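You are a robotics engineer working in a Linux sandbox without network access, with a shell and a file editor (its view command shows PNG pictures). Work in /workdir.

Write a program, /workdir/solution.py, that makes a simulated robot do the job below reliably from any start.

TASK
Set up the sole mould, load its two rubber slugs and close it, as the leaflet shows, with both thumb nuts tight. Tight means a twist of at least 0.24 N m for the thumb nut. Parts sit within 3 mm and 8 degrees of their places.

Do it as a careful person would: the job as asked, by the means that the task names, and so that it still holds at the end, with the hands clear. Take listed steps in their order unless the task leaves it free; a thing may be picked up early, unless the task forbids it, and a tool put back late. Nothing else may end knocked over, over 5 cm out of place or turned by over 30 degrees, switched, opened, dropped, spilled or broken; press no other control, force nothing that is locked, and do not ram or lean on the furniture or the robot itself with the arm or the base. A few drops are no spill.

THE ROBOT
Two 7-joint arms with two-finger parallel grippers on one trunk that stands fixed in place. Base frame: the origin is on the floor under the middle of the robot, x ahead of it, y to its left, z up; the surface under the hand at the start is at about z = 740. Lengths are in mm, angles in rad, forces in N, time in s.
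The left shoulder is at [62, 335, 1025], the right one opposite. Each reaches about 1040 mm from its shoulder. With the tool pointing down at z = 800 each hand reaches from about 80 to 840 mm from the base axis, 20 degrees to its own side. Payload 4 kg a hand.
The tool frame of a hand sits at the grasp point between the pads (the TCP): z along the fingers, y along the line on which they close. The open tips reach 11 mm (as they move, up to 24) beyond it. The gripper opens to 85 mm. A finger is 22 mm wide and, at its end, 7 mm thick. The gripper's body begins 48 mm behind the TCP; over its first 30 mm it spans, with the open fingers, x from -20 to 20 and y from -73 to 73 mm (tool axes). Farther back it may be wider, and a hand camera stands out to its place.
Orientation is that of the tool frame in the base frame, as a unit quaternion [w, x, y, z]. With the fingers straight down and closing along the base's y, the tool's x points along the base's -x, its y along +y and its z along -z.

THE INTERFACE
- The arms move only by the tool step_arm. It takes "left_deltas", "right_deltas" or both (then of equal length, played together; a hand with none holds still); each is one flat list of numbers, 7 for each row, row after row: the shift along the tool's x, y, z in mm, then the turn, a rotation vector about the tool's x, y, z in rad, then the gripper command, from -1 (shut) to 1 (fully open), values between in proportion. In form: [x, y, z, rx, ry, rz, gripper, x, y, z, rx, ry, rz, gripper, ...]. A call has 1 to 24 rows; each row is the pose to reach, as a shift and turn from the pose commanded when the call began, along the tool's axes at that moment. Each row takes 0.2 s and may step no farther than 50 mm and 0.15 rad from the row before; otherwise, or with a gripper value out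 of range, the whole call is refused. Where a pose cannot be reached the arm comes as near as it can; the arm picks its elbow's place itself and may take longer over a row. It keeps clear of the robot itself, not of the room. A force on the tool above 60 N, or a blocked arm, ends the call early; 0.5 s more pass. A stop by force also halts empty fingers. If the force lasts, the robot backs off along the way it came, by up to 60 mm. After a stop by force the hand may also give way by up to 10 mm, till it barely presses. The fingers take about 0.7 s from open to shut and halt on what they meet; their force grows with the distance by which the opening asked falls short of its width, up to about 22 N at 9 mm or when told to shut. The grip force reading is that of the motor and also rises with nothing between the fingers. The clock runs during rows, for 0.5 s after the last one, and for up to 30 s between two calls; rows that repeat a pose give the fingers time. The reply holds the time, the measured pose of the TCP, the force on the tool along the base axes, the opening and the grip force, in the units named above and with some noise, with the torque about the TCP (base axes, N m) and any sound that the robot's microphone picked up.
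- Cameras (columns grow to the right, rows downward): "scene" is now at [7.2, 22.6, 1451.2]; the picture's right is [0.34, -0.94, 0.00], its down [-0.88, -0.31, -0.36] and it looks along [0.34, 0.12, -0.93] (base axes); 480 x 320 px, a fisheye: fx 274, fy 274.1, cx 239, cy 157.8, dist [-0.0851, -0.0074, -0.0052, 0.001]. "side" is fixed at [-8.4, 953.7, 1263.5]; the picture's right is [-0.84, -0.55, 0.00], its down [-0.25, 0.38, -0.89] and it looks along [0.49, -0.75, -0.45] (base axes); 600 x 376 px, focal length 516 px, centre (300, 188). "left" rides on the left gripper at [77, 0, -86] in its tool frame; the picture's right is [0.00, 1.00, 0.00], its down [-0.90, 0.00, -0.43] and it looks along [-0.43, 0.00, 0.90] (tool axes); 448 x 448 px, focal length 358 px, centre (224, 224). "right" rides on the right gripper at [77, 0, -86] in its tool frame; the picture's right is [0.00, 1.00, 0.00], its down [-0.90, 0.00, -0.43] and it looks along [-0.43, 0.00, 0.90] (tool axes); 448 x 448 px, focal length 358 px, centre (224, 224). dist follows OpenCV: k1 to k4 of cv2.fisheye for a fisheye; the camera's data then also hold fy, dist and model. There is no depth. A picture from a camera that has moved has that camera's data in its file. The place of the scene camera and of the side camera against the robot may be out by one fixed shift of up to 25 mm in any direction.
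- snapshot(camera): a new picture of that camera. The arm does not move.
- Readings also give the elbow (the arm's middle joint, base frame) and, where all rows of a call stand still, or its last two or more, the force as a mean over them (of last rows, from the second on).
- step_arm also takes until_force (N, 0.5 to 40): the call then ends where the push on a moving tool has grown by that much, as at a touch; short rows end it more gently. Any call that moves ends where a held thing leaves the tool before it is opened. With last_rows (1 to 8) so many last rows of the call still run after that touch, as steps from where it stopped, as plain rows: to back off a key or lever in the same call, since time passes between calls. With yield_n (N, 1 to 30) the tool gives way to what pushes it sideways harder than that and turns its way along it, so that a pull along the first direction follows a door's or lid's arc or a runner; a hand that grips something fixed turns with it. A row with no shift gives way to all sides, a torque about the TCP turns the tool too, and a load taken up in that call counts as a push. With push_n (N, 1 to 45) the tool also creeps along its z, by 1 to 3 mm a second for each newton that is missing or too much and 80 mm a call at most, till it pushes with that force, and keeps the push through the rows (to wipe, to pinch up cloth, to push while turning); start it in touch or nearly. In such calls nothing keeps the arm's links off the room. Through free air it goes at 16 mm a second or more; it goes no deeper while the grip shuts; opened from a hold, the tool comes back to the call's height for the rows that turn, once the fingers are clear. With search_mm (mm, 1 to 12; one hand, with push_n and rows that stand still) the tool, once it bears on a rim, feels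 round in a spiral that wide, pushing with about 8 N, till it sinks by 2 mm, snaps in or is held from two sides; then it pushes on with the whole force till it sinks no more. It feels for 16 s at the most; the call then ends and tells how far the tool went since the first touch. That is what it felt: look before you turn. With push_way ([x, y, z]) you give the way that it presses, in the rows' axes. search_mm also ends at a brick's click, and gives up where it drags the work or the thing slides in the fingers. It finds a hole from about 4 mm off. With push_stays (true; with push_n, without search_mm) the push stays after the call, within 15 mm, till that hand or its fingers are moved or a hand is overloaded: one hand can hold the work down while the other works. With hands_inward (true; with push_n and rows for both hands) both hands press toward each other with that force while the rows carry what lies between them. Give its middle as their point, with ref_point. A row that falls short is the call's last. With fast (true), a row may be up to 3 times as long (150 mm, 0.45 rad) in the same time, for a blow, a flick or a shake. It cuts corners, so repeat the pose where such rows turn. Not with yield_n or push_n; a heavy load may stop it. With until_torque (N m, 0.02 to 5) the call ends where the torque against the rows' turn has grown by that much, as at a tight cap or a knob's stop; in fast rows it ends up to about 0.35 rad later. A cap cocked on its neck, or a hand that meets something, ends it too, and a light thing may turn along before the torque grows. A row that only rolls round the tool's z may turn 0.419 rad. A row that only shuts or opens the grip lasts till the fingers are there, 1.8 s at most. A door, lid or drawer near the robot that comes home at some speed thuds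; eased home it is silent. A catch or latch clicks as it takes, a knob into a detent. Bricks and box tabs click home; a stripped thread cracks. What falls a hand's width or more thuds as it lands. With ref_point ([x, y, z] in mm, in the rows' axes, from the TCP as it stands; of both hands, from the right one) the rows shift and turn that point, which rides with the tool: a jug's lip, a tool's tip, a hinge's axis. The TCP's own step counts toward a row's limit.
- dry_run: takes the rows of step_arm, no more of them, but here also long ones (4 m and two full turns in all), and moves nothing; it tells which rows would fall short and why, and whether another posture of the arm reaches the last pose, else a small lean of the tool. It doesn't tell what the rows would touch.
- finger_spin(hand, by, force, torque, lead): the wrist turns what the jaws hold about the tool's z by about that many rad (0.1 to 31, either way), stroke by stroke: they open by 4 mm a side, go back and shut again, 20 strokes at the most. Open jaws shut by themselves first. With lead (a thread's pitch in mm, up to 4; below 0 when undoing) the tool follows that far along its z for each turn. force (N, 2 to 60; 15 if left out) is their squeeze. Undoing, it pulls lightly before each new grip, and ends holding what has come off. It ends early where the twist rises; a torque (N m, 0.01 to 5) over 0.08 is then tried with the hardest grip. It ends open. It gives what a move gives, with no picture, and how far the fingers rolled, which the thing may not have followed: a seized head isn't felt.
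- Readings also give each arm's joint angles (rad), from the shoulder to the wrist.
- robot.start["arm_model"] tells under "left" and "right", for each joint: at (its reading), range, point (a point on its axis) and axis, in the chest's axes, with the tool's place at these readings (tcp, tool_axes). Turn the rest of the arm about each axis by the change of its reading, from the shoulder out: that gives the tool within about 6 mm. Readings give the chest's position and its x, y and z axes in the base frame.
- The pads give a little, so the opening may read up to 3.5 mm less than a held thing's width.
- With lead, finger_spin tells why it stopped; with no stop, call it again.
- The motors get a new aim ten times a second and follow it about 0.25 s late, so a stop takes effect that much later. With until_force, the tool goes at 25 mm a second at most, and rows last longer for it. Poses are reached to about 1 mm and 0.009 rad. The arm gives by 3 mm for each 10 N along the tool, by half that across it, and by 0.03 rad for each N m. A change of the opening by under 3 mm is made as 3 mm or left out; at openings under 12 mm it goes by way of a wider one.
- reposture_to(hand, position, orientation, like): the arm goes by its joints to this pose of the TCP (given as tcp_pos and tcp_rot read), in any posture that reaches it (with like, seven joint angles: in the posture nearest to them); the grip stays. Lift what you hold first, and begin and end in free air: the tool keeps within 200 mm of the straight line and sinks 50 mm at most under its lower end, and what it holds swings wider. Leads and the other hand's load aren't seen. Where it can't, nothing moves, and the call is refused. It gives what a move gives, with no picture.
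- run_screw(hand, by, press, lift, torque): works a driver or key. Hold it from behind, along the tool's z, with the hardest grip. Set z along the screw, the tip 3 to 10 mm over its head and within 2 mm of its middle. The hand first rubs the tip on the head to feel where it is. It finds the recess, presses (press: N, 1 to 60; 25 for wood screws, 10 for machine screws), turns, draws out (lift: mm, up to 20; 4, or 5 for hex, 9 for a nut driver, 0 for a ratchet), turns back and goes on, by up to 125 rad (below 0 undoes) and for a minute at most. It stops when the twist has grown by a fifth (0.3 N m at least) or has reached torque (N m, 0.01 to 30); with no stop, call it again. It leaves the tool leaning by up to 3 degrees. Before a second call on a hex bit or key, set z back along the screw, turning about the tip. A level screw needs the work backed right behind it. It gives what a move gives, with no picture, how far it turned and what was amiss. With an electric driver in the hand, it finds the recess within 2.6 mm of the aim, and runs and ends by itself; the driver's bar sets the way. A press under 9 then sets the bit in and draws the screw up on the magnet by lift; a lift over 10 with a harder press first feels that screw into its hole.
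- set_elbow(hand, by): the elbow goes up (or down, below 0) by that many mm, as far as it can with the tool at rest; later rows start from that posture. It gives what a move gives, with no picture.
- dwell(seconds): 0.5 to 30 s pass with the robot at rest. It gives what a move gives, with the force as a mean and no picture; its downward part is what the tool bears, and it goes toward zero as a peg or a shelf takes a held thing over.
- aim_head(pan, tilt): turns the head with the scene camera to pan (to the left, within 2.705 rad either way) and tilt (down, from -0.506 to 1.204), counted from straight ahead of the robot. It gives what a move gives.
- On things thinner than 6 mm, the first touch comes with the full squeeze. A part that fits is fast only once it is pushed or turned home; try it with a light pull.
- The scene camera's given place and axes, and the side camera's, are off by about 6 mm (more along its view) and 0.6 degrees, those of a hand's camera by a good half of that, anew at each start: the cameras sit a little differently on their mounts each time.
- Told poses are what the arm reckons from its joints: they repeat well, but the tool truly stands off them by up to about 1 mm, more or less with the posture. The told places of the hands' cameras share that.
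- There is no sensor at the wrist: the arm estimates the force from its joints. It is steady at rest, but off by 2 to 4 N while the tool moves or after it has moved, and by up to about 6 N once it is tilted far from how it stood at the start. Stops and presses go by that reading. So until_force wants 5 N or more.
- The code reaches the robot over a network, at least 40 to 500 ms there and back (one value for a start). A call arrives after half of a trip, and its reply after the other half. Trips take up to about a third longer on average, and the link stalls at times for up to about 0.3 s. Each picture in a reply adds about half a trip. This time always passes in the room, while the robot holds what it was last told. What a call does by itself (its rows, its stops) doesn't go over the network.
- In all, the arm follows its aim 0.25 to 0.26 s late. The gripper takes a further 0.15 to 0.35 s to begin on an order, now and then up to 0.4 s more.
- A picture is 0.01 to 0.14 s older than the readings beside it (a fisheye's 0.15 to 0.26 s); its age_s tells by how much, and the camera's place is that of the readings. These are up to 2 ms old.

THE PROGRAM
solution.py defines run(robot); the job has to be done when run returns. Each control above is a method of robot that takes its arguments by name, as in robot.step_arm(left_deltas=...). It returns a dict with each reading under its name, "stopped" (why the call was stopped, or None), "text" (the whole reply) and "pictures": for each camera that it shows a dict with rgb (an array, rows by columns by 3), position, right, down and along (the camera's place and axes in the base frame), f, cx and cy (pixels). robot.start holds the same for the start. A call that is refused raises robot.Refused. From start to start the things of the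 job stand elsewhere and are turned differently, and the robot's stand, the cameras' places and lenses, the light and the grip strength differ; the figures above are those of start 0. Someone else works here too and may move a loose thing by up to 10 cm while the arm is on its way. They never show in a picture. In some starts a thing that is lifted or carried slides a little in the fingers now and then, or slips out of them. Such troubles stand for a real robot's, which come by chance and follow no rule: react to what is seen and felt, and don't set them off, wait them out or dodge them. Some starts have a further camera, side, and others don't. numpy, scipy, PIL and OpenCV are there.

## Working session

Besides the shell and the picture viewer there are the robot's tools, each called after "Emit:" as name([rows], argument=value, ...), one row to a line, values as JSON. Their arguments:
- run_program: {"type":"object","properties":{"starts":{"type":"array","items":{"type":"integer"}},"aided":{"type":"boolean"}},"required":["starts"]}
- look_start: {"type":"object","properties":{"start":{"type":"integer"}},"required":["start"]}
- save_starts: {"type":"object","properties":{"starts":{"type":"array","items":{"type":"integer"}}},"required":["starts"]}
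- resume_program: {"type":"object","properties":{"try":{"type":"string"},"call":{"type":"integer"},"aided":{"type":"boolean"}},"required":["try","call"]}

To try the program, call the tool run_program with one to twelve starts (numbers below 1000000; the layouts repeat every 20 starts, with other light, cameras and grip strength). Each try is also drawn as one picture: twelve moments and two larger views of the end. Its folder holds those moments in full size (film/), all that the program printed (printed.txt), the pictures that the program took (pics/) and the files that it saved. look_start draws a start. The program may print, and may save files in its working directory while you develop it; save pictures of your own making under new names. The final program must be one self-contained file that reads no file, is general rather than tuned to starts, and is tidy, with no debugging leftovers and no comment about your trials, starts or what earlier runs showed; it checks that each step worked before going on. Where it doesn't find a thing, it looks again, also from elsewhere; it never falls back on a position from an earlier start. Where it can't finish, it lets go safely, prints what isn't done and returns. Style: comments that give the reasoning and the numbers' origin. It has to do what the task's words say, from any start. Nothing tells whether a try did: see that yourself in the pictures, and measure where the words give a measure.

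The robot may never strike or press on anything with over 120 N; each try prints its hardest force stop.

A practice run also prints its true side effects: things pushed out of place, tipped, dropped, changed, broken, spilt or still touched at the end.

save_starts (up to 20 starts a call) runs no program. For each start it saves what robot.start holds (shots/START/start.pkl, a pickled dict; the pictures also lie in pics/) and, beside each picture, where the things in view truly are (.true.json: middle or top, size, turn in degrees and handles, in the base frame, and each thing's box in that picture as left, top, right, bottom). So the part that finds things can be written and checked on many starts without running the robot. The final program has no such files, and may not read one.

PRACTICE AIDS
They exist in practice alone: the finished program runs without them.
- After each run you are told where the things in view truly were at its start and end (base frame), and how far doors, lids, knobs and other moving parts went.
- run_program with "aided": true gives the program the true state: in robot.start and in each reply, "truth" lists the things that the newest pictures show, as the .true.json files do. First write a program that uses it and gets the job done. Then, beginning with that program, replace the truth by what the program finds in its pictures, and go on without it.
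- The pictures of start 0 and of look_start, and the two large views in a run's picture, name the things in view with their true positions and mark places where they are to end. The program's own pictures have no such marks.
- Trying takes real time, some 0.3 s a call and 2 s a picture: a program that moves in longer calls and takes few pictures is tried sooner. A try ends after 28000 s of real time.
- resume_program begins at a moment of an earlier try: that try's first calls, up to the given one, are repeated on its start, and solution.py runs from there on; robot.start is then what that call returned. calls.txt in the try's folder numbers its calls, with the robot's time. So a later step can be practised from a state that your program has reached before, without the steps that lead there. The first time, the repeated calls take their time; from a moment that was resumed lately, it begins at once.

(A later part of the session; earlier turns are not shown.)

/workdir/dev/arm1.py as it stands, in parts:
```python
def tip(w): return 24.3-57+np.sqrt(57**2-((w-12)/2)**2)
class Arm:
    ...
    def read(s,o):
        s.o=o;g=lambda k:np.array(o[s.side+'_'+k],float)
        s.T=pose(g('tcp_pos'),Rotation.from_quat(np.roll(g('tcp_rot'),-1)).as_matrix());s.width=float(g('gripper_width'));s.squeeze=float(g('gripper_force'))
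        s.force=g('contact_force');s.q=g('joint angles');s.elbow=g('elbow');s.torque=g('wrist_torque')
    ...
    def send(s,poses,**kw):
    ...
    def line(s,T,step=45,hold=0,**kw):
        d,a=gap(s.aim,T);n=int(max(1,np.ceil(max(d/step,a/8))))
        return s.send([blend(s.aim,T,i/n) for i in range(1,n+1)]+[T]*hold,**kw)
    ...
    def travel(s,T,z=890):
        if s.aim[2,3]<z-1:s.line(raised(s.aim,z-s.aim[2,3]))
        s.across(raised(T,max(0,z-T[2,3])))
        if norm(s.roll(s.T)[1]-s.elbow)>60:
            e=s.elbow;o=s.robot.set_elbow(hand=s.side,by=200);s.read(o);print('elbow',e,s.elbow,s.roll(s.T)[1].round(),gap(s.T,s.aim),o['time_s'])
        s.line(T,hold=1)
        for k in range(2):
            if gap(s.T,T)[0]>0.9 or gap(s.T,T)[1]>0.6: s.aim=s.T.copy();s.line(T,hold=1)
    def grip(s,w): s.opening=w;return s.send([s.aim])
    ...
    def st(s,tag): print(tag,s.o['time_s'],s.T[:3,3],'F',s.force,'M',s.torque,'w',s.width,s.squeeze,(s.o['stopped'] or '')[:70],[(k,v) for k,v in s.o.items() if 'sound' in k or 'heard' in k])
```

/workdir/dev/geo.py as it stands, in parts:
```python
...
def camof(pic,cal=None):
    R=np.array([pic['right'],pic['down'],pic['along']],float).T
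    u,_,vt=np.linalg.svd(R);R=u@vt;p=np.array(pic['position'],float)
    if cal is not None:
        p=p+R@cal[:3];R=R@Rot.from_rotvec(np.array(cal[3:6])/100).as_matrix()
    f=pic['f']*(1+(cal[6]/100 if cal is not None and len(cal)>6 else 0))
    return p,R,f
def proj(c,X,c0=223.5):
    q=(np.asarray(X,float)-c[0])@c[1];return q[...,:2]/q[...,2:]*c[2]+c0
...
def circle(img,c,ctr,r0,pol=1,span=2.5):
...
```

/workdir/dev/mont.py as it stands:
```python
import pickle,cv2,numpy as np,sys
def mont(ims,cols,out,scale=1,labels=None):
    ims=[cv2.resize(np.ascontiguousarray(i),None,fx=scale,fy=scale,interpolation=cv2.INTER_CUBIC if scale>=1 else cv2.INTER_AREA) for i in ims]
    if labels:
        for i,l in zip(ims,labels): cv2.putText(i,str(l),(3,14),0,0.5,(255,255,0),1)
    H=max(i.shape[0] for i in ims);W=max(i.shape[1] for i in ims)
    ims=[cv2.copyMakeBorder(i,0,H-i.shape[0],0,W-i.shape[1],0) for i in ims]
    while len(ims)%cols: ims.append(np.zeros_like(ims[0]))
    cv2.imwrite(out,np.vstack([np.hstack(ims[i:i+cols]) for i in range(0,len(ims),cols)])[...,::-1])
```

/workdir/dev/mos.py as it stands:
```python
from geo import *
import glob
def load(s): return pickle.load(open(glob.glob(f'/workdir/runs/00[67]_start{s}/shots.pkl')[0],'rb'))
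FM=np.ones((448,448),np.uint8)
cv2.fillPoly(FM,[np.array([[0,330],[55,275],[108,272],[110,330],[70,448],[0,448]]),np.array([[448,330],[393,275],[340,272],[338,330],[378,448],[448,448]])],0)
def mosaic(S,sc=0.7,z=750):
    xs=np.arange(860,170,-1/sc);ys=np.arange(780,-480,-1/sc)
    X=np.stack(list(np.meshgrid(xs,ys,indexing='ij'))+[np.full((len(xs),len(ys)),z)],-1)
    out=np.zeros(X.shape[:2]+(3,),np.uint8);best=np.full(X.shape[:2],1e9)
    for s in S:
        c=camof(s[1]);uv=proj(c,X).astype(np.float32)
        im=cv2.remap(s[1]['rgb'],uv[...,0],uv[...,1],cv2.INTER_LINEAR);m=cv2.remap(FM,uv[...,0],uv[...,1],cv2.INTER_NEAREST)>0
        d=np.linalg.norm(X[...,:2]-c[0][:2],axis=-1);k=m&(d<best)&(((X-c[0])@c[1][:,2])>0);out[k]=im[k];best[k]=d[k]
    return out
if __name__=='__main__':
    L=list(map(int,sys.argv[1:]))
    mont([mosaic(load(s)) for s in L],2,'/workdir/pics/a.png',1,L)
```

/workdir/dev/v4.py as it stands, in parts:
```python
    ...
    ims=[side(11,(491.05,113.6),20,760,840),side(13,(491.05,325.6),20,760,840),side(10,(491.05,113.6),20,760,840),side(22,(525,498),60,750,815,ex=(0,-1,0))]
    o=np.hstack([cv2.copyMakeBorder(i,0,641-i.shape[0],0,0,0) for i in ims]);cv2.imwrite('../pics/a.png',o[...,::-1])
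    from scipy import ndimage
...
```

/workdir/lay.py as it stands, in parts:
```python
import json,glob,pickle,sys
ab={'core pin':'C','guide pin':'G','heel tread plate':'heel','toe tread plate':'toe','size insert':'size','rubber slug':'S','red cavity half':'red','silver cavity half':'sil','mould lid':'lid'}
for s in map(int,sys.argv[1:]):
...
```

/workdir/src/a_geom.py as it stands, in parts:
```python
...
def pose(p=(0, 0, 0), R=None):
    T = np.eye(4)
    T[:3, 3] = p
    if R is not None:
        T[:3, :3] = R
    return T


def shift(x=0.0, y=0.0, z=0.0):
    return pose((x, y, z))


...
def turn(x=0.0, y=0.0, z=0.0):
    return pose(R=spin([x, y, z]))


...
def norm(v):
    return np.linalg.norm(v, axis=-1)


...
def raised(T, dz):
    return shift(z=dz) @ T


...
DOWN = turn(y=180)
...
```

View /workdir/pics/a.png

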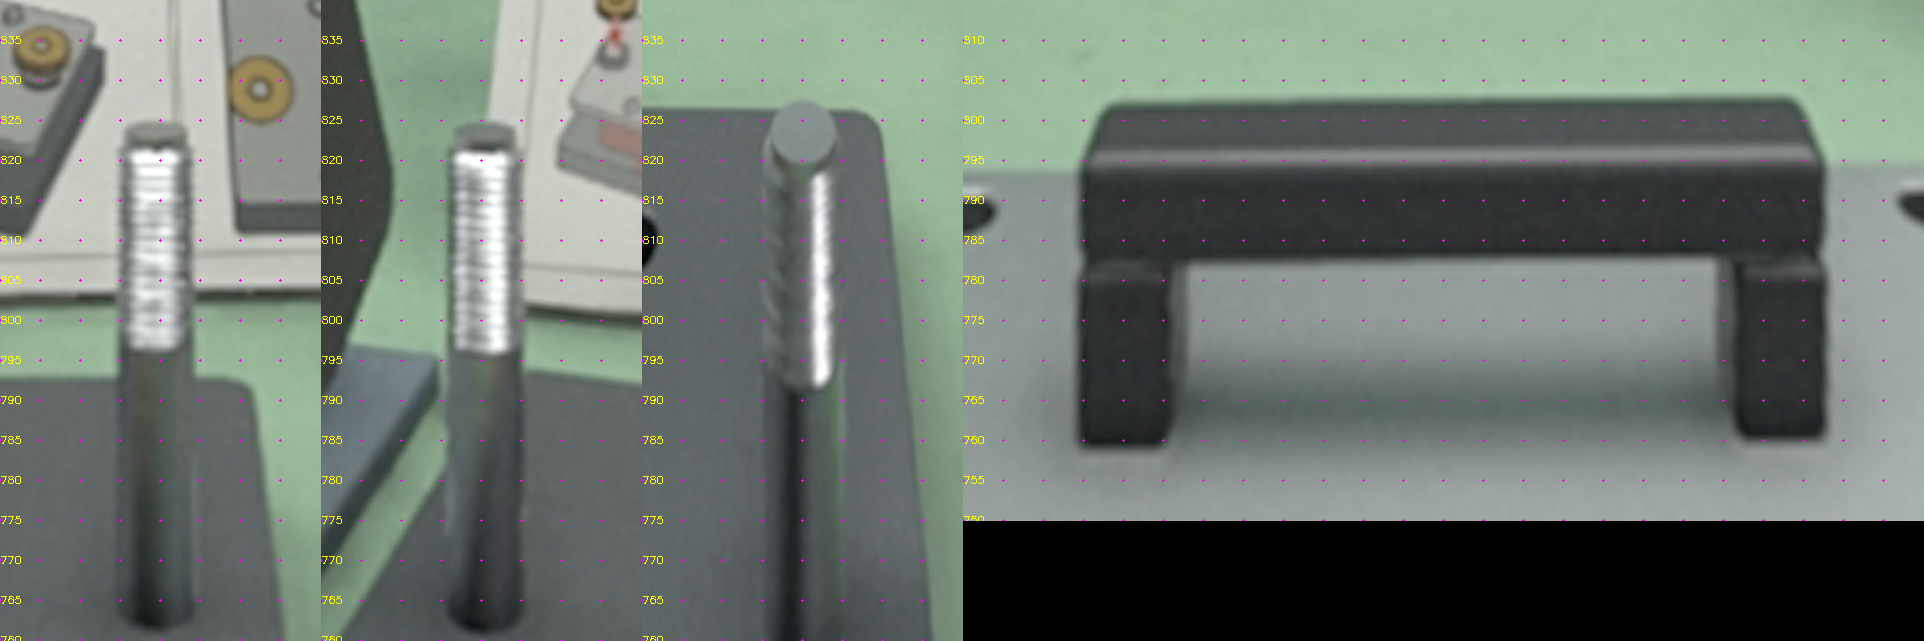

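View /workdir/pics/b.png

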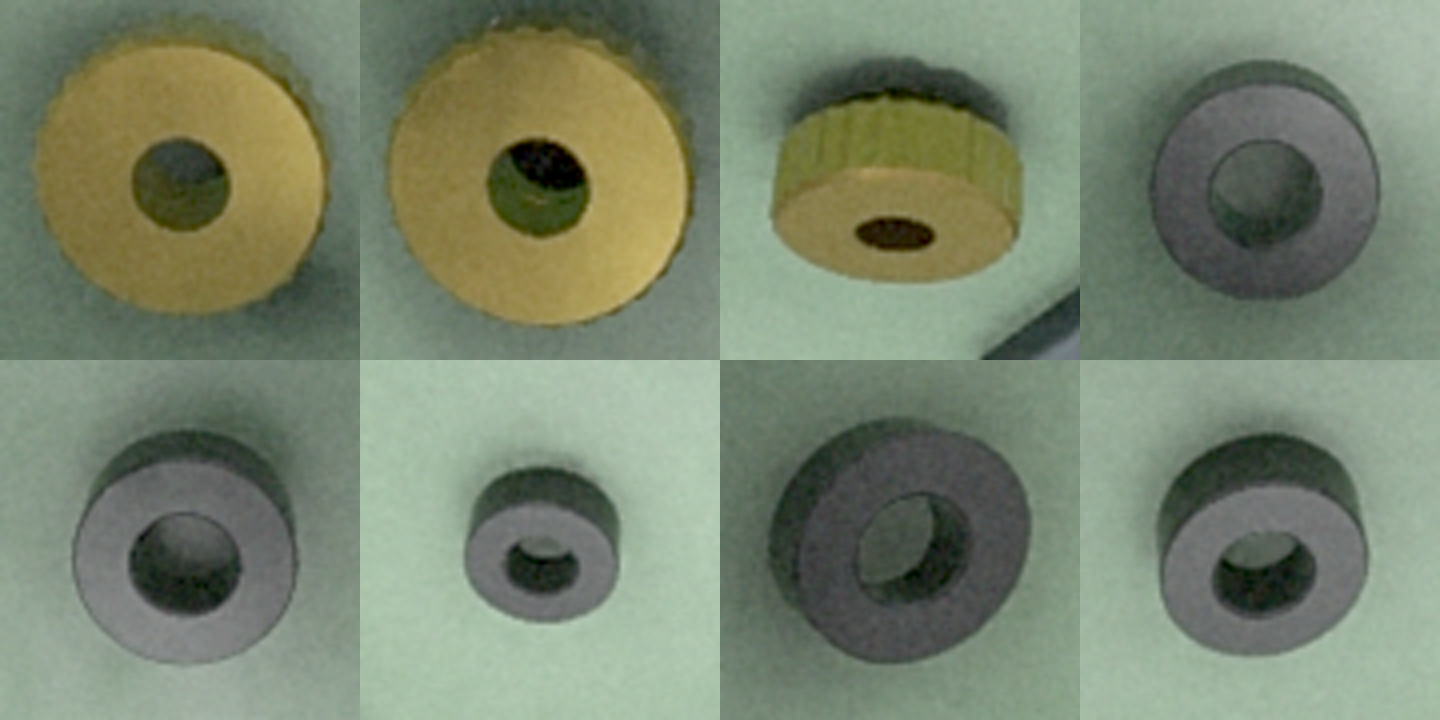

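```bash
cd /workdir/dev && python3 -c "import matplotlib; print(matplotlib.__version__)"; python3 - <<'E'
from mos import *
S=load(3)
print(S[3][5][:3]); print([k for k in S[0][1]])
for s in range(20):
    S=load(s);o=[]
    for side in ('left','right'):
        px=np.concatenate([x[1]['rgb'][::4,::4].reshape(-1,3) for x in S if x[0]==side]).astype(float)
        g=(px[:,1]>px[:,0]*1.12)&(px[:,1]>px[:,2]*1.12)&(px[:,1]>50)
        l=np.log(px[g]+4);m=np.median(np.c_[l[:,0]-l[:,1],l[:,2]-l[:,1]],0)
        im=[x[1]['rgb'] for x in S if x[0]==side][2].astype(np.float32)
        hp=im-cv2.GaussianBlur(im,(0,0),1.5)
        o.append(f"{side} g{np.median(px[g,1]):.0f} {m.round(2)} frac {g.mean():.2f} noise {1.48*np.median(np.abs(hp[...,1])):.1f} f {[x[1]['f'] for x in S if x[0]==side][0]:.0f}")
    print(s,*o)
E
```

```text
[{'name': 'guide pin', 'centre': [575.0, -124.0, 778.0], 'size': [10.0, 10.0, 58.0], 'yaw': -90.0, 'tilt': 0, 'foot_top_z': [749.0, 807.0]}, {'name': 'guide pin', 'centre': [575.0, -188.0, 778.0], 'size': [10.0, 10.0, 58.0], 'yaw': -90.0, 'tilt': 0, 'foot_top_z': [749.0, 807.0]}, {'name': 'guide pin', 'centre': [575.0, -252.0, 778.0], 'size': [10.0, 10.0, 58.0], 'yaw': -90.0, 'tilt': 0, 'foot_top_z': [749.0, 807.0]}]
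['position', 'right', 'down', 'along', 'f', 'cx', 'cy', 'age_s', 'rgb']
0 left g143 [-0.23 -0.22] frac 0.38 noise 1.9 f 358 right g117 [-0.23 -0.23] frac 0.47 noise 2.9 f 358
1 left g163 [-0.26 -0.16] frac 0.36 noise 2.5 f 358 right g117 [-0.28 -0.16] frac 0.43 noise 2.4 f 358
2 left g121 [-0.24 -0.22] frac 0.43 noise 1.6 f 358 right g107 [-0.25 -0.21] frac 0.50 noise 2.5 f 358
3 left g139 [-0.27 -0.21] frac 0.43 noise 2.2 f 358 right g137 [-0.26 -0.19] frac 0.42 noise 1.6 f 358
4 left g157 [-0.19 -0.21] frac 0.43 noise 1.4 f 358 right g136 [-0.24 -0.2 ] frac 0.47 noise 3.2 f 358
5 left g157 [-0.22 -0.24] frac 0.48 noise 1.8 f 358 right g131 [-0.25 -0.25] frac 0.41 noise 1.3 f 358
6 left g134 [-0.25 -0.17] frac 0.34 noise 3.4 f 358 right g134 [-0.24 -0.18] frac 0.45 noise 1.3 f 358
7 left g141 [-0.24 -0.19] frac 0.36 noise 2.6 f 358 right g125 [-0.24 -0.19] frac 0.44 noise 2.5 f 358
8 left g161 [-0.24 -0.16] frac 0.41 noise 3.0 f 358 right g144 [-0.25 -0.17] frac 0.43 noise 2.7 f 358
9 left g136 [-0.29 -0.16] frac 0.36 noise 1.2 f 358 right g117 [-0.18 -0.23] frac 0.50 noise 1.9 f 358
10 left g136 [-0.27 -0.18] frac 0.41 noise 2.5 f 358 right g136 [-0.27 -0.2 ] frac 0.49 noise 2.8 f 358
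11 left g141 [-0.23 -0.2 ] frac 0.35 noise 1.6 f 358 right g136 [-0.27 -0.21] frac 0.41 noise 2.0 f 358
12 left g143 [-0.22 -0.23] frac 0.34 noise 1.3 f 358 right g143 [-0.21 -0.22] frac 0.46 noise 1.4 f 358
13 left g133 [-0.19 -0.23] frac 0.39 noise 1.5 f 358 right g126 [-0.23 -0.23] frac 0.40 noise 1.2 f 358
14 left g130 [-0.27 -0.16] frac 0.32 noise 1.3 f 358 right g136 [-0.29 -0.16] frac 0.34 noise 2.2 f 358
15 left g145 [-0.22 -0.23] frac 0.37 noise 1.9 f 358 right g127 [-0.2  -0.26] frac 0.49 noise 1.5 f 358
16 left g142 [-0.24 -0.21] frac 0.35 noise 1.5 f 358 right g133 [-0.2  -0.25] frac 0.48 noise 2.6 f 358
17 left g144 [-0.23 -0.21] frac 0.33 noise 2.2 f 358 right g139 [-0.19 -0.25] frac 0.54 noise 2.4 f 358
18 left g134 [-0.21 -0.24] frac 0.32 noise 3.4 f 358 right g128 [-0.28 -0.22] frac 0.58 noise 2.1 f 358
19 left g155 [-0.27 -0.16] frac 0.33 noise 2.2 f 358 right g133 [-0.24 -0.21] frac 0.52 noise 2.6 f 358Traceback (most recent call last):
  File "<string>", line 1, in <module>
    import matplotlib; print(matplotlib.__version__)
    ^^^^^^^^^^^^^^^^^
ModuleNotFoundError: No module named 'matplotlib'
```

```bash
cd /workdir/dev && cat > col.py <<'E'
from mos import *
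def white(S,side):
    px=np.concatenate([x[1]['rgb'][::4,::4].reshape(-1,3) for x in S if x[0]==side]).astype(float)
    g=(px[:,1]>px[:,0]*1.12)&(px[:,1]>px[:,2]*1.12)&(px[:,1]>50)
    l=np.log(px[g]+1);m=np.median(np.c_[l[:,0]-l[:,1],l[:,2]-l[:,1]],0)
    return np.array([np.exp(-0.24-m[0]),1,np.exp(-0.205-m[1])])*140/np.median(px[g,1])
def things(S):
    T={}
    for x in S:
        for t in x[5] or []: T[(t['name'],tuple(t['centre']))]=t
    return list(T.values())
if __name__=='__main__':
    D={}
    rng=np.random.default_rng(0)
    for s in range(20):
        S=load(s);W={k:white(S,k) for k in('left','right')};T=things(S)
        g=sorted([t['centre'] for t in T if t['name']=='guide pin'],key=lambda c:-c[1])[0];bx,by=g[0]-84.5,g[1]+194
        pts=[]
        for t in T:
            if t['tilt']>3: continue
            n=t['name'];c=np.array([t['centre'][0],t['centre'][1],t['foot_top_z'][1]]);a=np.radians(t['yaw']);ex=np.array([np.cos(a),np.sin(a),0]);ey=np.array([-np.sin(a),np.cos(a),0])
            L={'core pin':[(0,0),(1.5,0),(0,1.5)],'rubber slug':[(0,0),(7,0),(0,-7)],'size insert':[(7,12),(-7,-20)],'heel tread plate':[(-8,8),(12,12),(10,-10)],'toe tread plate':[(-8,8),(-12,-12),(10,-8)],'red cavity half':[(0,-16),(50,-16)],'silver cavity half':[(0,16),(50,16)],'mould lid':[(90,25),(-90,-25),(0,38)]}.get(n,[])
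            if n=='mould lid': c[2]=765
            for x,y in L: pts.append((n,c+x*ex+y*ey))
            if n=='core pin': pts.append(('core side',c-[0,0,9]))
        pts+=[('base',np.array([bx+x,by+y,764])) for x,y in((45,0),(-45,30),(50,-40),(-40,-30))]+[('stripe',np.array([bx-60,by+y,764])) for y in(-30,30)]
        pts+=[('rack',np.array([bx+29.5,by-y,757])) for y in(226,290,354)]+[('mat',np.array([bx+x,by-y,749])) for x,y in((-150,200),(-160,300),(-150,390),(-100,330))]+[('table',np.array([bx+x,by-y,740])) for x,y in((-150,0),(-110,50),(100,60),(0,480))]
        for x in S:
            c=camof(x[1]);im=cv2.GaussianBlur(x[1]['rgb'].astype(np.float32),(0,0),1.0)*W[x[0]]
            for n,p in pts:
                uv=proj(c,p);u,v=np.round(uv).astype(int)
                if n=='core side' and np.linalg.norm((p-c[0])[:2])<150: continue
                if 2<u<446 and 2<v<446 and FM[v,u] and np.linalg.norm((p-c[0])[:2])<260: D.setdefault(n,[]).append(im[v,u])
    pickle.dump(D,open('col.pkl','wb'))
    C=[(255,128,0),(255,0,255),(0,0,255),(255,255,0),(160,160,0),(255,0,0),(255,255,255),(160,160,160),(255,190,130),(0,255,255),(255,120,120),(150,90,40),(90,130,255),(0,255,0)]
    im=np.zeros((900,1800,3),np.uint8)
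    names=['core pin','rubber slug','size insert','heel tread plate','toe tread plate','red cavity half','silver cavity half','mould lid','core side','base','stripe','rack','mat','table']
    for k,(n,c) in enumerate(zip(names,C)):
        a=np.array(D[n]);l=np.log(a+6);x=l[:,0]-l[:,1];y=l[:,2]-l[:,1]
        print(f"{n:20s}",len(a),'rg',np.percentile(x,[5,50,95]).round(2),'bg',np.percentile(y,[5,50,95]).round(2),'G',np.percentile(a[:,1],[5,50,95]).round())
        for i in range(len(a)):
            cv2.circle(im,(int(330+x[i]*400),int(350-y[i]*400)),1,c,-1)
            cv2.circle(im,(int(1230+x[i]*400),int(880-a[i,1]*2.8)),1,c,-1)
        cv2.putText(im,n,(5,15+15*k),0,0.5,c,1)
    cv2.imwrite('../pics/a.png',im[...,::-1])
E
python3 col.py
```

```text
core pin             498 rg [-0.13  0.29  0.42] bg [-0.51 -0.36  0.02] G [ 55. 101. 204.]
rubber slug          249 rg [0.09 0.12 0.16] bg [-0.18 -0.13 -0.09] G [115. 139. 162.]
size insert          97 rg [-0.52 -0.47 -0.24] bg [0.35 0.61 0.65] G [ 61.  99. 140.]
heel tread plate     135 rg [0.03 0.17 0.2 ] bg [-0.91 -0.76 -0.55] G [ 82. 160. 225.]
toe tread plate      156 rg [0.1  0.17 0.21] bg [-0.92 -0.77 -0.6 ] G [104. 151. 213.]
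red cavity half      66 rg [0.92 1.   1.04] bg [-0.23 -0.22 -0.2 ] G [52. 71. 86.]
silver cavity half   112 rg [-0.06 -0.04  0.  ] bg [-0.04  0.    0.02] G [177. 221. 255.]
mould lid            75 rg [-0.07 -0.06 -0.  ] bg [-0.04  0.    0.01] G [150. 191. 234.]
core side            78 rg [-0.06  0.26  0.63] bg [-0.79 -0.46 -0.08] G [ 38.  64. 135.]
base                 215 rg [-0.09 -0.07 -0.05] bg [0.03 0.04 0.06] G [ 75. 102. 135.]
stripe               122 rg [-0.07  0.86  0.96] bg [-0.11 -0.08 -0.01] G [63. 75. 99.]
rack                 141 rg [0.14 0.17 0.2 ] bg [-0.34 -0.29 -0.22] G [105. 129. 151.]
mat                  151 rg [-0.13 -0.11 -0.04] bg [0.04 0.07 0.09] G [ 75.  92. 113.]
table                199 rg [-0.24 -0.21 -0.11] bg [-0.22 -0.18 -0.15] G [120. 151. 177.]
```

View /workdir/pics/a.png

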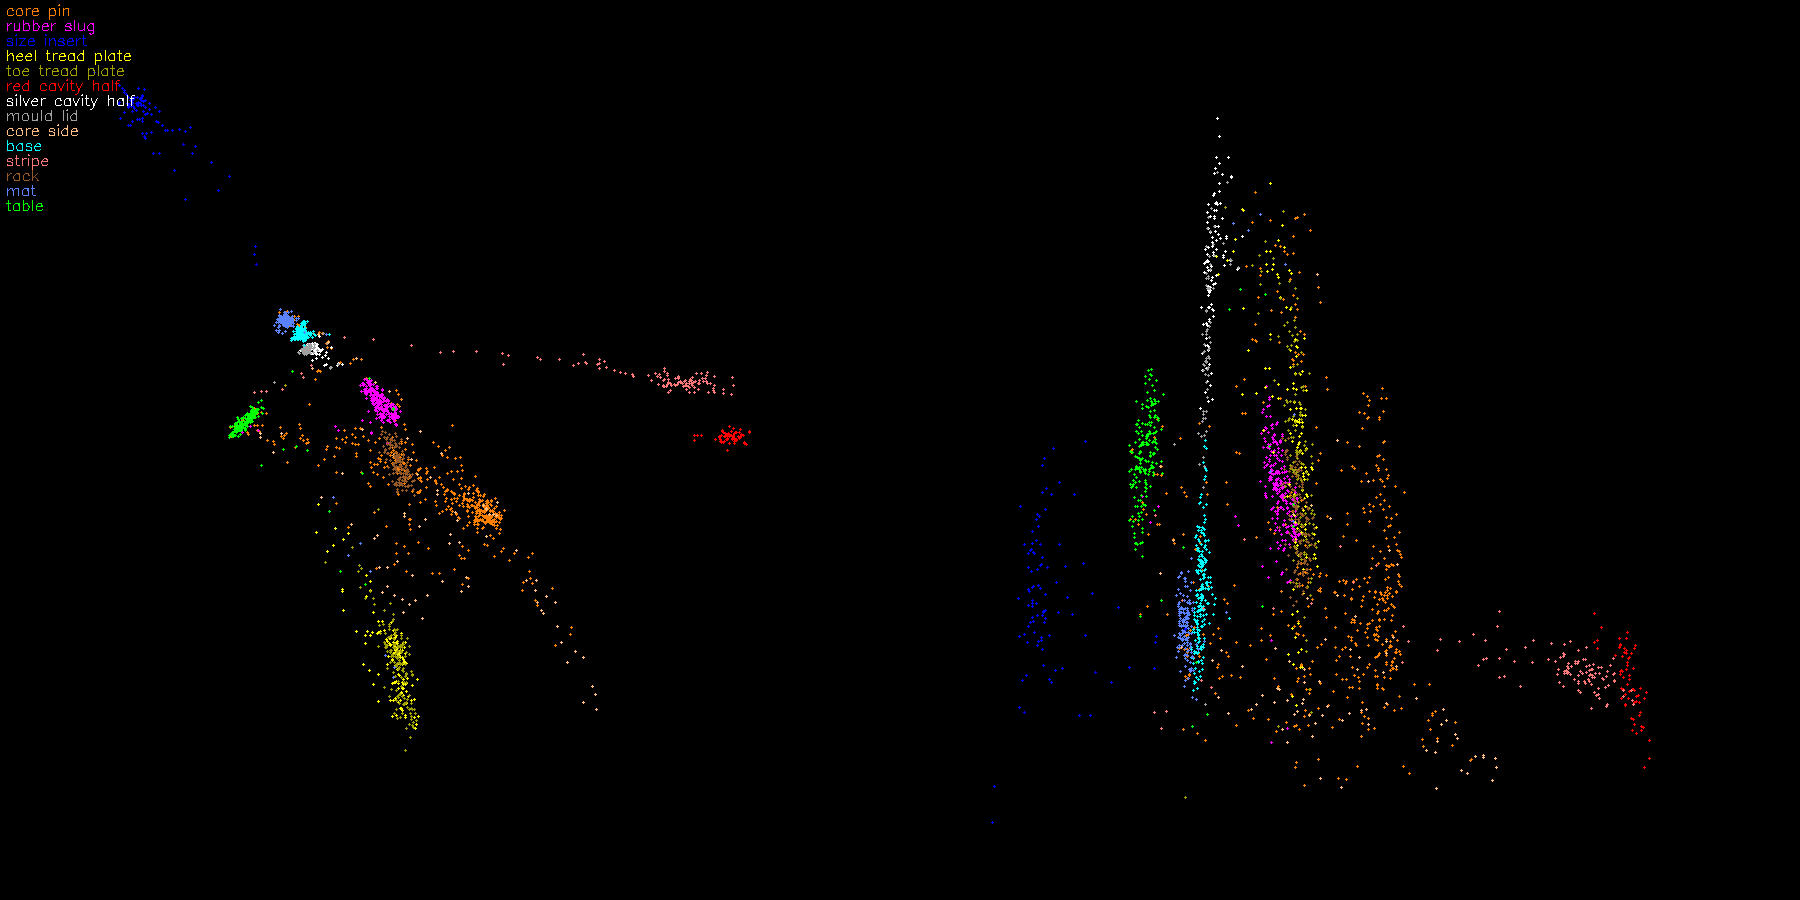

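```bash
cd /workdir
cd dev && cat > v5.py <<'E'
from mos import *
S=load(0);calL=np.load('calL0.npy')
for name,p,r,pol in (('nut',(294,283,756),14.7,-1),('collar',(270,-60,750),11,1)):
    for x in S:
        c=camof(x[1],calL if x[0]=='left' else None);uv=proj(c,p)
        if np.linalg.norm(np.array(p[:2])-c[0][:2])<270 and 20<uv.min() and uv.max()<428:
            print(name,x[0],c[0].round(),circle(x[1]['rgb'],c,p,r,pol,5))
E
python3 v5.py
```

```text
nut left [ 301.  198. 1071.] (array([296.21608935, 282.125324  , 756.        ]), np.float64(14.880828922592105), np.float64(0.05069879467704297))
nut left [ 302.  408. 1072.] (array([296.49731489, 282.96395032, 756.        ]), np.float64(14.985699372762397), np.float64(0.09783364187299703))
collar right [ 301.  -41. 1071.] (array([268.60164998, -58.72700374, 750.        ]), np.float64(12.037873592964695), np.float64(0.10614800826925297))
```

```bash
cd /workdir && cat > dev/e6.py <<'E'
import pickle
BASE=pose((490.5,220,764))@turn(z=-90)
def run(robot):
    np.set_printoptions(suppress=True,linewidth=200,precision=1)
    L=Arm(robot,'left');R=Arm(robot,'right');shots=[]
    def snap(tag,A=L): shots.append((tag,A.side,A.snap(),A.T.copy(),A.width));pickle.dump(shots,open('shots.pkl','wb'))
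    R.travel(pose((300,-550,1000))@turn(z=-90)@DOWN)
    def move(name,P,Q,gx,gy,gyaw,w,tipz,op,clear,off=(0,0),mode='search',release=True):
        G=shift(gx,gy,tipz+tip(w))@turn(z=gyaw)@DOWN
        L.grip(w+op);L.travel(raised(P@G,45),900);snap(name+' above');L.line(P@G,step=15,hold=1);L.grip(0);L.st(name+' grip')
        L.line(raised(P@G,30),step=15);snap(name+' lifted');L.st(' lifted')
        Q=shift(*off)@Q
        L.travel(raised(Q@G,clear),920);snap(name+' hover');L.st(' hover');print('   err',L.T[:3,3]-raised(Q@G,clear)[:3,3])
        L.line(raised(Q@G,-3),step=2.5,until_force=8);L.st(' down');print('   left',L.T[:3,3]-(Q@G)[:3,3])
        if L.T[2,3]-(Q@G)[2,3]>1.5:
            snap(name+' blocked')
            o=L.send([L.aim]*2,push_n=12,**({'search_mm':4} if mode=='search' else {}));print(o['text'][:600] if name=='guide' and off[0]==2.5 else [(k,v) for k,v in o.items() if not k.startswith(('left','right','chest','head','text','truth'))]);L.st(' search');print('   left',L.T[:3,3]-(Q@G)[:3,3])
        if release:
            L.grip(w+8);L.line(raised(L.aim,60));snap(name+' done')
    for p,h,off,mode in (((575,26,749),(-74,40),(2.5,0),'search'),((575,-38,749),(-74,-40),(0,1.2),'push'),((575,-102,749),(74,40),(0,0),'search'),((575,-166,749),(74,-40),(0,0),'search')):
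        move('guide',pose(p)@turn(z=-90),BASE@shift(*h,-16),0,0,0,10,42,16,24,off,mode)
    move('silver',pose((412,496,749))@turn(z=-89)@shift(0,-26.2),BASE,0,39.8,0,24.5,13,16,48)
    move('red',pose((328,447,749))@turn(z=-90)@shift(0,26.2),BASE,0,-40.2,0,24,13,16,48)
    move('lid',pose((525,498,756))@turn(z=-89),BASE@shift(z=26),0,0,0,14,28,20,40)
    move('collar',pose((268.6,-58.7,740))@turn(z=-90),BASE@shift(-106,0,34),0,0,0,24,2,16,32)
    move('nut',pose((296.3,282.5,740))@turn(z=-90),BASE@shift(-106,0,44),0,0,0,30,5,16,22,mode='push',release=False)
    snap('nut on')
    for k in range(5):
        o=robot.finger_spin(hand='left',by=20.0,force=15,torque=0.32,lead=1.5);L.read(o);L.aim=L.T.copy();L.st('spin');print(L.q,[(k,v) for k,v in o.items() if not k.startswith(('left','right','chest','head','text','truth'))]);snap('spun')
        if k==0: print(o['text'])
    L.opening=50;L.line(raised(L.aim,80));snap('end')
E
cat src/a_geom.py dev/arm1.py dev/e6.py > solution.py
```

```text
(no output)
```

Emit:
run_program(starts=[0])

```text
start 0: the program ran to its end; ended at 382 s after 186 calls; force stops 0; side effects: none; picture: runs/009_start0/film.png
truly, at the start (base frame, mm): guide pin middle [575.0, 26.0, 778.0], turned -90.0 degrees; guide pin middle [575.0, -38.0, 778.0], turned -90.0 degrees; guide pin middle [575.0, -102.0, 778.0], turned -90.0 degrees; guide pin middle [575.0, -166.0, 778.0], turned -90.0 degrees; core pin middle [315.0, 152.0, 752.0], turned 12.0 degrees; core pin middle [442.0, -261.0, 752.0], turned 88.0 degrees; core pin middle [520.0, -102.0, 761.0], turned -90.0 degrees; core pin middle [503.0, -166.0, 761.0], turned 116.0 degrees; heel tread plate middle [447.0, 15.0, 754.0], turned -90.0 degrees; size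 insert middle [383.0, -36.0, 754.0], turned 167.0 degrees; toe tread plate middle [448.0, -153.0, 754.0], turned -90.0 degrees; rubber slug middle [325.0, 196.0, 747.0], turned -110.0 degrees; rubber slug middle [356.0, 138.0, 747.0], turned -167.0 degrees; red cavity half middle [328.0, 447.0, 762.0], turned -90.0 degrees; silver cavity half middle [412.0, 496.0, 762.0], turned -89.0 degrees; mould lid middle [525.0, 498.0, 778.0], turned -89.0 degrees
truly, at the end (base frame, mm): guide pin middle [530.0, 294.0, 777.0], turned -90.0 degrees; guide pin middle [440.0, 282.0, 769.0], turned -152.0 degrees; guide pin middle [530.0, 146.0, 777.0], turned -92.0 degrees; guide pin middle [451.0, 146.0, 783.0], turned -78.0 degrees; core pin middle [315.0, 152.0, 752.0], turned 12.0 degrees; core pin middle [442.0, -261.0, 752.0], turned 88.0 degrees; core pin middle [503.0, -166.0, 761.0], turned 116.0 degrees; heel tread plate middle [447.0, 15.0, 754.0], turned -90.0 degrees; size insert middle [383.0, -36.0, 754.0], turned 167.0 degrees; toe tread plate middle [448.0, -153.0, 754.0], turned -90.0 degrees; rubber slug middle [325.0, 196.0, 747.0], turned -110.0 degrees; rubber slug middle [356.0, 138.0, 747.0], turned -167.0 degrees; red cavity half middle [461.0, 220.0, 788.0], turned -87.0 degrees; silver cavity half middle [517.0, 221.0, 777.0], turned -90.0 degrees; mould lid middle [492.0, 222.0, 821.0], turned -90.0 degrees; clamp collar middle [491.0, 326.0, 807.0], turned -88.0 degrees
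 227.5 [489.9 324.6 845.5] F [-6.2 -1.9 12.1] M [-0.2 -0.2 -0. ] w 30.8 21.5  []
   left [-0.6 -1.4  8.9]
spin 292.3 [489.5 326.4 841.3] F [-2.  -1.3  0. ] M [ 0.1 -0.4 -0.1] w 47.6 0.2  []
[-0.6  0.8 -1.   1.8  0.8  1.   2.9] [('stopped', None), ('time_s', 292.3), ('fingers rolled', 14.661), ('strokes', 7), ('pictures', {})]
time_s: 292.3
left_tcp_pos: [489.5, 326.4, 841.3]
left_tcp_rot: [-0.001, 0.256, 0.967, 0.002]
left_contact_force: [-2.0, -1.3, 0.0]
left_mean force: [-1.94, -1.18, -0.81]
left_wrist_torque: [0.09, -0.41, -0.06]
left_gripper_width: 47.6
left_gripper_force: 0.2
left_joint angles: [-0.623, 0.817, -1.03, 1.836, 0.841, 1.004, 2.889]
left_elbow: [301.0, 514.0, 1316.9]
right_tcp_pos: [299.8, -549.9, 1000.1]
right_tcp_rot: [0.0, 0.708, 0.706, 0.0]
right_contact_force: [-1.9, 2.3, 1.1]
right_mean force: [-1.96, 2.18, 0.94]
right_wrist_torque: [-0.37, -0.32, -0.06]
right_gripper_width: 85.1
right_gripper_force: 0.0
right_joint angles: [-0.241, 0.096, 0.559, 1.929, -0.056, 1.133, 2.389]
right_elbow: [100.9, -347.0, 1442.9]
chest position: [-0.1, -0.0, 1024.9]
chest axes: [[1.0, 0.0, 0.0], [0.0, 1.0, 0.0], [0.0, 0.0, 1.0]]
head pan, tilt: [0.342, 1.201]
fingers rolled: 14.661
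strokes: 7
spin 335.1 [489.6 326.3 839.5] F [-1.8 -0.9 -0.6] M [ 0.2 -0.3 -0.1] w 47.6 0.0 the twist at the wrist rose to the torque asked for []
[-0.2  0.6 -0.2  1.9  0.2  0.7  0.5] [('stopped', 'the twist at the wrist rose to the torque asked for'), ('time_s', 335.1), ('fingers rolled', 4.136), ('strokes', 4), ('pictures', {})]
spin 349.6 [489.7 326.2 839.4] F [-2.1 -1.   0. ] M [ 0.1 -0.4 -0.1] w 47.6 0.2 the twist at the wrist rose to the torque asked for []
[-0.3  0.6 -0.4  1.9  0.3  0.8  1. ] [('stopped', 'the twist at the wrist rose to the torque asked for'), ('time_s', 349.6), ('fingers rolled', 0.401), ('strokes', 2), ('pictures', {})]
spin 368.8 [489.5 326.1 839.7] F [-0.8  0.3 -1. ] M [-0.  -0.1  0. ] w 47.6 0.0 the twist at the wrist rose to the torque asked for []
[-0.5  0.7 -0.8  1.8  0.6  0.9  2.1] [('stopped', 'the twist at the wrist rose to the torque asked for'), ('time_s', 368.8), ('fingers rolled', 1.868), ('strokes', 3), ('pictures', {})]
spin 381.0 [489.2 326.1 839.9] F [-0.8  0.4 -0.5] M [-0.1 -0.2 -0.1] w 47.6 0.1 the twist at the wrist rose to the torque asked for []
[-0.5  0.7 -0.8  1.8  0.7  0.9  2.3] [('stopped', 'the twist at the wrist rose to the torque asked for'), ('time_s', 381.0), ('fingers rolled', 0.035), ('strokes', 2), ('pictures', {})]
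```

```bash
cd /workdir && head -c 6500 runs/009_start0/printed.txt | cut -c1-260; cd dev; python3 - <<'E'
from geo import *
S=pickle.load(open('../runs/009_start0/shots.pkl','rb'))
k=[i for i,s in enumerate(S) if 'above' not in s[0] and 'lifted' not in s[0]]
mont([S[i][2]['rgb'][::-1,::-1] for i in k],7,'../pics/a.png',0.6,[f'{i} {S[i][0]}' for i in k])
E
```

```text
elbow [ 281.    91.9 1292. ] [ 292.2  121.  1305.9] [ 322.  178. 1316.] (np.float64(0.17320508075691482), np.float64(0.1985081808125672)) 11.7
guide grip 15.3 [575.2  26.5 814.8] F [-1.2  0.1 -0.1] M [-0.  -0.3  0.1] w 9.9 21.2  []
 lifted 16.5 [574.8  25.9 845.2] F [-0.5 -1.  -2.6] M [ 0.1 -0.2 -0.1] w 9.9 22.1  []
elbow [ 263.   251.  1384.9] [ 262.9  284.  1390. ] [ 266.  317. 1393.] (np.float64(0.31622776601680197), np.float64(0.08098342045850174)) 20.8
 hover 22.0 [532.7 294.4 838.3] F [-2.5 -0.8 -0.5] M [ 0.2 -0.4 -0. ] w 9.9 21.7  []
   err [-0.3  0.4  0. ]
 down 24.0 [533.3 294.3 829.7] F [-2.3 -0.8  0.3] M [ 0.1 -0.3  0. ] w 9.9 21.6 stopped in row 7 (left hand): the force on the tool changed by as much []
   left [ 0.3  0.3 15.4]
time_s: 29.6
left_tcp_pos: [529.1, 295.9, 810.7]
left_tcp_rot: [0.005, 0.707, 0.707, 0.001]
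left_contact_force: [-0.7, -0.7, 0.7]
left_mean force: [-2.3, -0.99, 6.08]
left_wrist_torque: [0.06, -0.24, 0.08]
left_gripper_width: 9.9
left_gripper_force: 21.6
left_joint angles: [0.218, 0.668, 0.229, 1.761, -0.22, 0.728, -1.443]
left_elbow: [317.0, 278.9, 1353.8]
right_tcp_pos: [300.0, -549.9, 1000.1]
right_tcp_rot: [0.0, 0.708, 0.706, 0.0]
right_contact_force: [-1.1, 0.7, 1.1]
right_mean force: [-1.29, 0.93, 0.96]
right_wrist_torque: [-0.02, -0.14, 0.08]
right_gripper_width: 85.1
right_gripper_forc
 search 29.6 [529.1 295.9 810.7] F [-0.7 -0.7  0.7] M [ 0.1 -0.2  0.1] w 9.9 21.6 stopped in row 2 (left hand): it sank and bears again, or is held from []
   left [-3.9  1.9 -3.6]
guide grip 41.8 [574.3 -38.4 815.7] F [-1.6 -1.9  1.1] M [ 0.3 -0.3 -0. ] w 9.9 21.7  []
 lifted 42.7 [574.8 -38.4 845.5] F [-2.7  0.5 -1.8] M [-0.1 -0.6  0. ] w 9.9 21.7  []
 hover 47.3 [450.3 295.6 838.3] F [-0.3 -1.5 -0.8] M [ 0.2 -0.1  0.1] w 0.0 18.1  []
   err [-0.2  0.4  0. ]
 down 50.2 [450.5 295.2 811.6] F [-1.1  0.2  0.3] M [-0.1 -0.1  0.1] w 0.0 18.4  []
   left [ 0.   0.  -2.7]
guide grip 61.2 [ 574.6 -102.6  815.1] F [-1.1 -0.1 -0.4] M [-0.1 -0.3  0. ] w 9.9 21.9  []
 lifted 62.4 [ 575.  -102.1  845.4] F [-1.5 -0.1 -1.4] M [-0.1 -0.3 -0.1] w 9.9 21.7  []
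 hover 66.6 [530.3 146.2 838. ] F [-2.4 -0.4 -2. ] M [ 0.  -0.4 -0.1] w 9.9 21.8  []
   err [-0.2  0.2 -0.3]
 down 69.4 [530.2 145.8 814.1] F [-3.2 -0.4  4.6] M [ 0.1 -0.3  0.1] w 9.9 21.5  []
   left [-0.3 -0.2 -0.2]
guide grip 80.8 [ 574.8 -166.3  815.1] F [-1.3 -0.8  0. ] M [ 0.  -0.2 -0.1] w 9.9 22.0  []
 lifted 81.8 [ 574.6 -165.9  844.8] F [-2.1 -0.7 -2.2] M [ 0.  -0.5 -0. ] w 9.9 21.6  []
SHORT ['row 2 (row 2: joint 4 at its end (1 is at the shoulder); short by 13.0 mm and 0.0 rad)']
elbow [ 193.8  202.  1403.1] [ 203.9  226.  1406.1] [ 218.  259. 1409.] (np.float64(0.282842712474623), np.float64(0.30322585045874023)) 88.8
 hover 89.9 [449.7 145.9 838. ] F [-2.1  0.2 -1. ] M [-0.1 -0.4 -0. ] w 9.9 21.6  []
   err [-0.8 -0.1 -0.3]
 down 92.8 [450.3 145.6 814.1] F [-2.1 -0.9  6.1] M [ 0.1 -0.2  0.1] w 9.9 21.7  []
   left [-0.2 -0.4 -0.2]
silver grip 104.6 [424.8 496.1 786. ] F [-3.1 -0.4 -0.9] M [ 0.  -0.1 -0. ] w 26.5 21.7  []
 lifted 105.5 [426.1 496.4 815.9] F [-2.2 -1.8 -5.3] M [ 0.3 -0.3 -0.2] w 26.5 21.8  []
 hover 111.3 [530.6 219.5 849. ] F [-2.   0.4 -5.2] M [-0.1 -0.4 -0.1] w 26.5 21.9  []
   err [ 0.3 -0.5  0. ]
 down 116.8 [530.  220.4 801.2] F [-5.3  0.4  3. ] M [ 0.1 -0.2  0.2] w 26.5 22.5  []
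   left [-0.3  0.4  0.2]
red grip 131.4 [313.3 447.2 786.1] F [-1.8  1.6 -1.8] M [-0.2 -0.3  0. ] w 25.3 21.8  []
 lifted 132.3 [312.4 446.8 816.4] F [-1.2 -0.2 -4.7] M [-0.  -0.2 -0.1] w 25.3 22.0  []
 hover 138.4 [449.7 220.4 848.6] F [-1.5 -0.4 -3.7] M [ 0.  -0.2 -0.1] w 25.3 21.6  []
   err [-0.6  0.4 -0.4]
 down 142.1 [449.5 220.9 819.1] F [-0.5 -0.2 -2.1] M [ 0.  -0.1  0. ] w 25.3 21.6 stopped in row 15 (left hand): the force on the tool changed by as muc []
   left [-0.8  0.9 18.1]
[('stopped', 'stopped in row 2 (left hand): it sank and bears again, or is held from two sides; the commanded pose is now the measured one'), ('time_s', 146.7), ('the left tool went since the first touch', [-3.4, -2.3, -9.2]), ('stopped in row 2 (left hand)', 
 search 146.7 [446.6 218.5 809.9] F [-2.3 -1.7 -2.6] M [-0.  -0.3  0. ] w 25.3 21.8 stopped in row 2 (left hand): it sank and bears again, or is held from []
   left [-3.7 -1.5  8.9]
lid grip 157.9 [524.8 498.7 808. ] F [-2.6 -0.5 -0.6] M [ 0.1 -0.1  0.1] w 16.1 22.0  []
 lifted 159.0 [525.3 498.3 838.4] F [-0.4 -0.9 -7. ] M [ 0.1 -0.1 -0.1] w 16.1 21.8  []
 hover 164.4 [491.3 219.7 882.3] F [-1.3 -0.7 -6.4] M [ 0.  -0.4  0. ] w 16.1 22.1  []
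   err [ 0.8 -0.3  0. ]
 down 168.0 [491.2 219.2 853.2] F [-2.5 -0.4 -3.3] M [ 0.1 -0.3  0. ] w 16.1 21.9 stopped in row 15 (left hand): the force on the tool changed by as muc []
   left [ 0.7 -0.8 10.9]
[('stopped', 'stopped in row 2 (left hand): it sank and bears again, or is held from two sides; the commanded pose is now the measured one'), ('time_s', 177.8), ('the left tool went since the first touch', [-0.2, 0.0, -3.9]), ('stopped in row 2 (left hand)', '
 search 177.8 [491.5 219.7 848.8] F [-1.5 -1.7 -2.1] M [ 0.2 -0.3  0.1] w 16.1 22.2 stopped in row 2 (left hand): it sank and bears again, or is held from []
   left [ 1.  -0.3  6.5]
collar grip 187.7 [268.6 -58.4 766.1] F [-2.3 -0.5  0.1] M [-0.1 -0.4 -0. ] w 23.2 21.5  []
 lifted 188.7 [268.4 -57.9 796.3] F [-1.3 -0.9 -0.1] M [ 0.1 -0.3 -0.1] w 23.2 21.7  []
 hover 195.1 [490.5 325.9 856.6] F [-1.   0.1  0.4] M [-0.1 -0.3 -0.1] w 23.2 22.0  []
   err [ 0.  -0.1  0.6]
 down 198.3 [490.2 325.6 833.2] F [-2.9 -1.1  1.2] M [ 0.1 -0.6  0. ] w 23.7 21.9 stopped in row 13 (left hand): the force on the tool changed by as muc []
   left [-0.3 -0.4  9.2]
[('stopped', 'stopped in row 2 (left hand): it sank and bears again, or is held from two sides; the commanded pose is now the measured one'), ('time_s', 207.5), ('the left tool went since the first touch', [-1.2, 0.5, -1.3]), ('stopped in row 2 (left hand)', '
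 search 207.5 [489.2 326.  831.1] F [ 0.  -0.5  1.4] M [ 0.1 -0.2 -0.1] w 23.2 21.6 stopped in row 2 (left hand): it sank and bears again, or is held from []
   left [-1.3  0.   7.1]
nut grip 217.6 [295.2 281.8 768.5] F [-3.2 -0.1 
```

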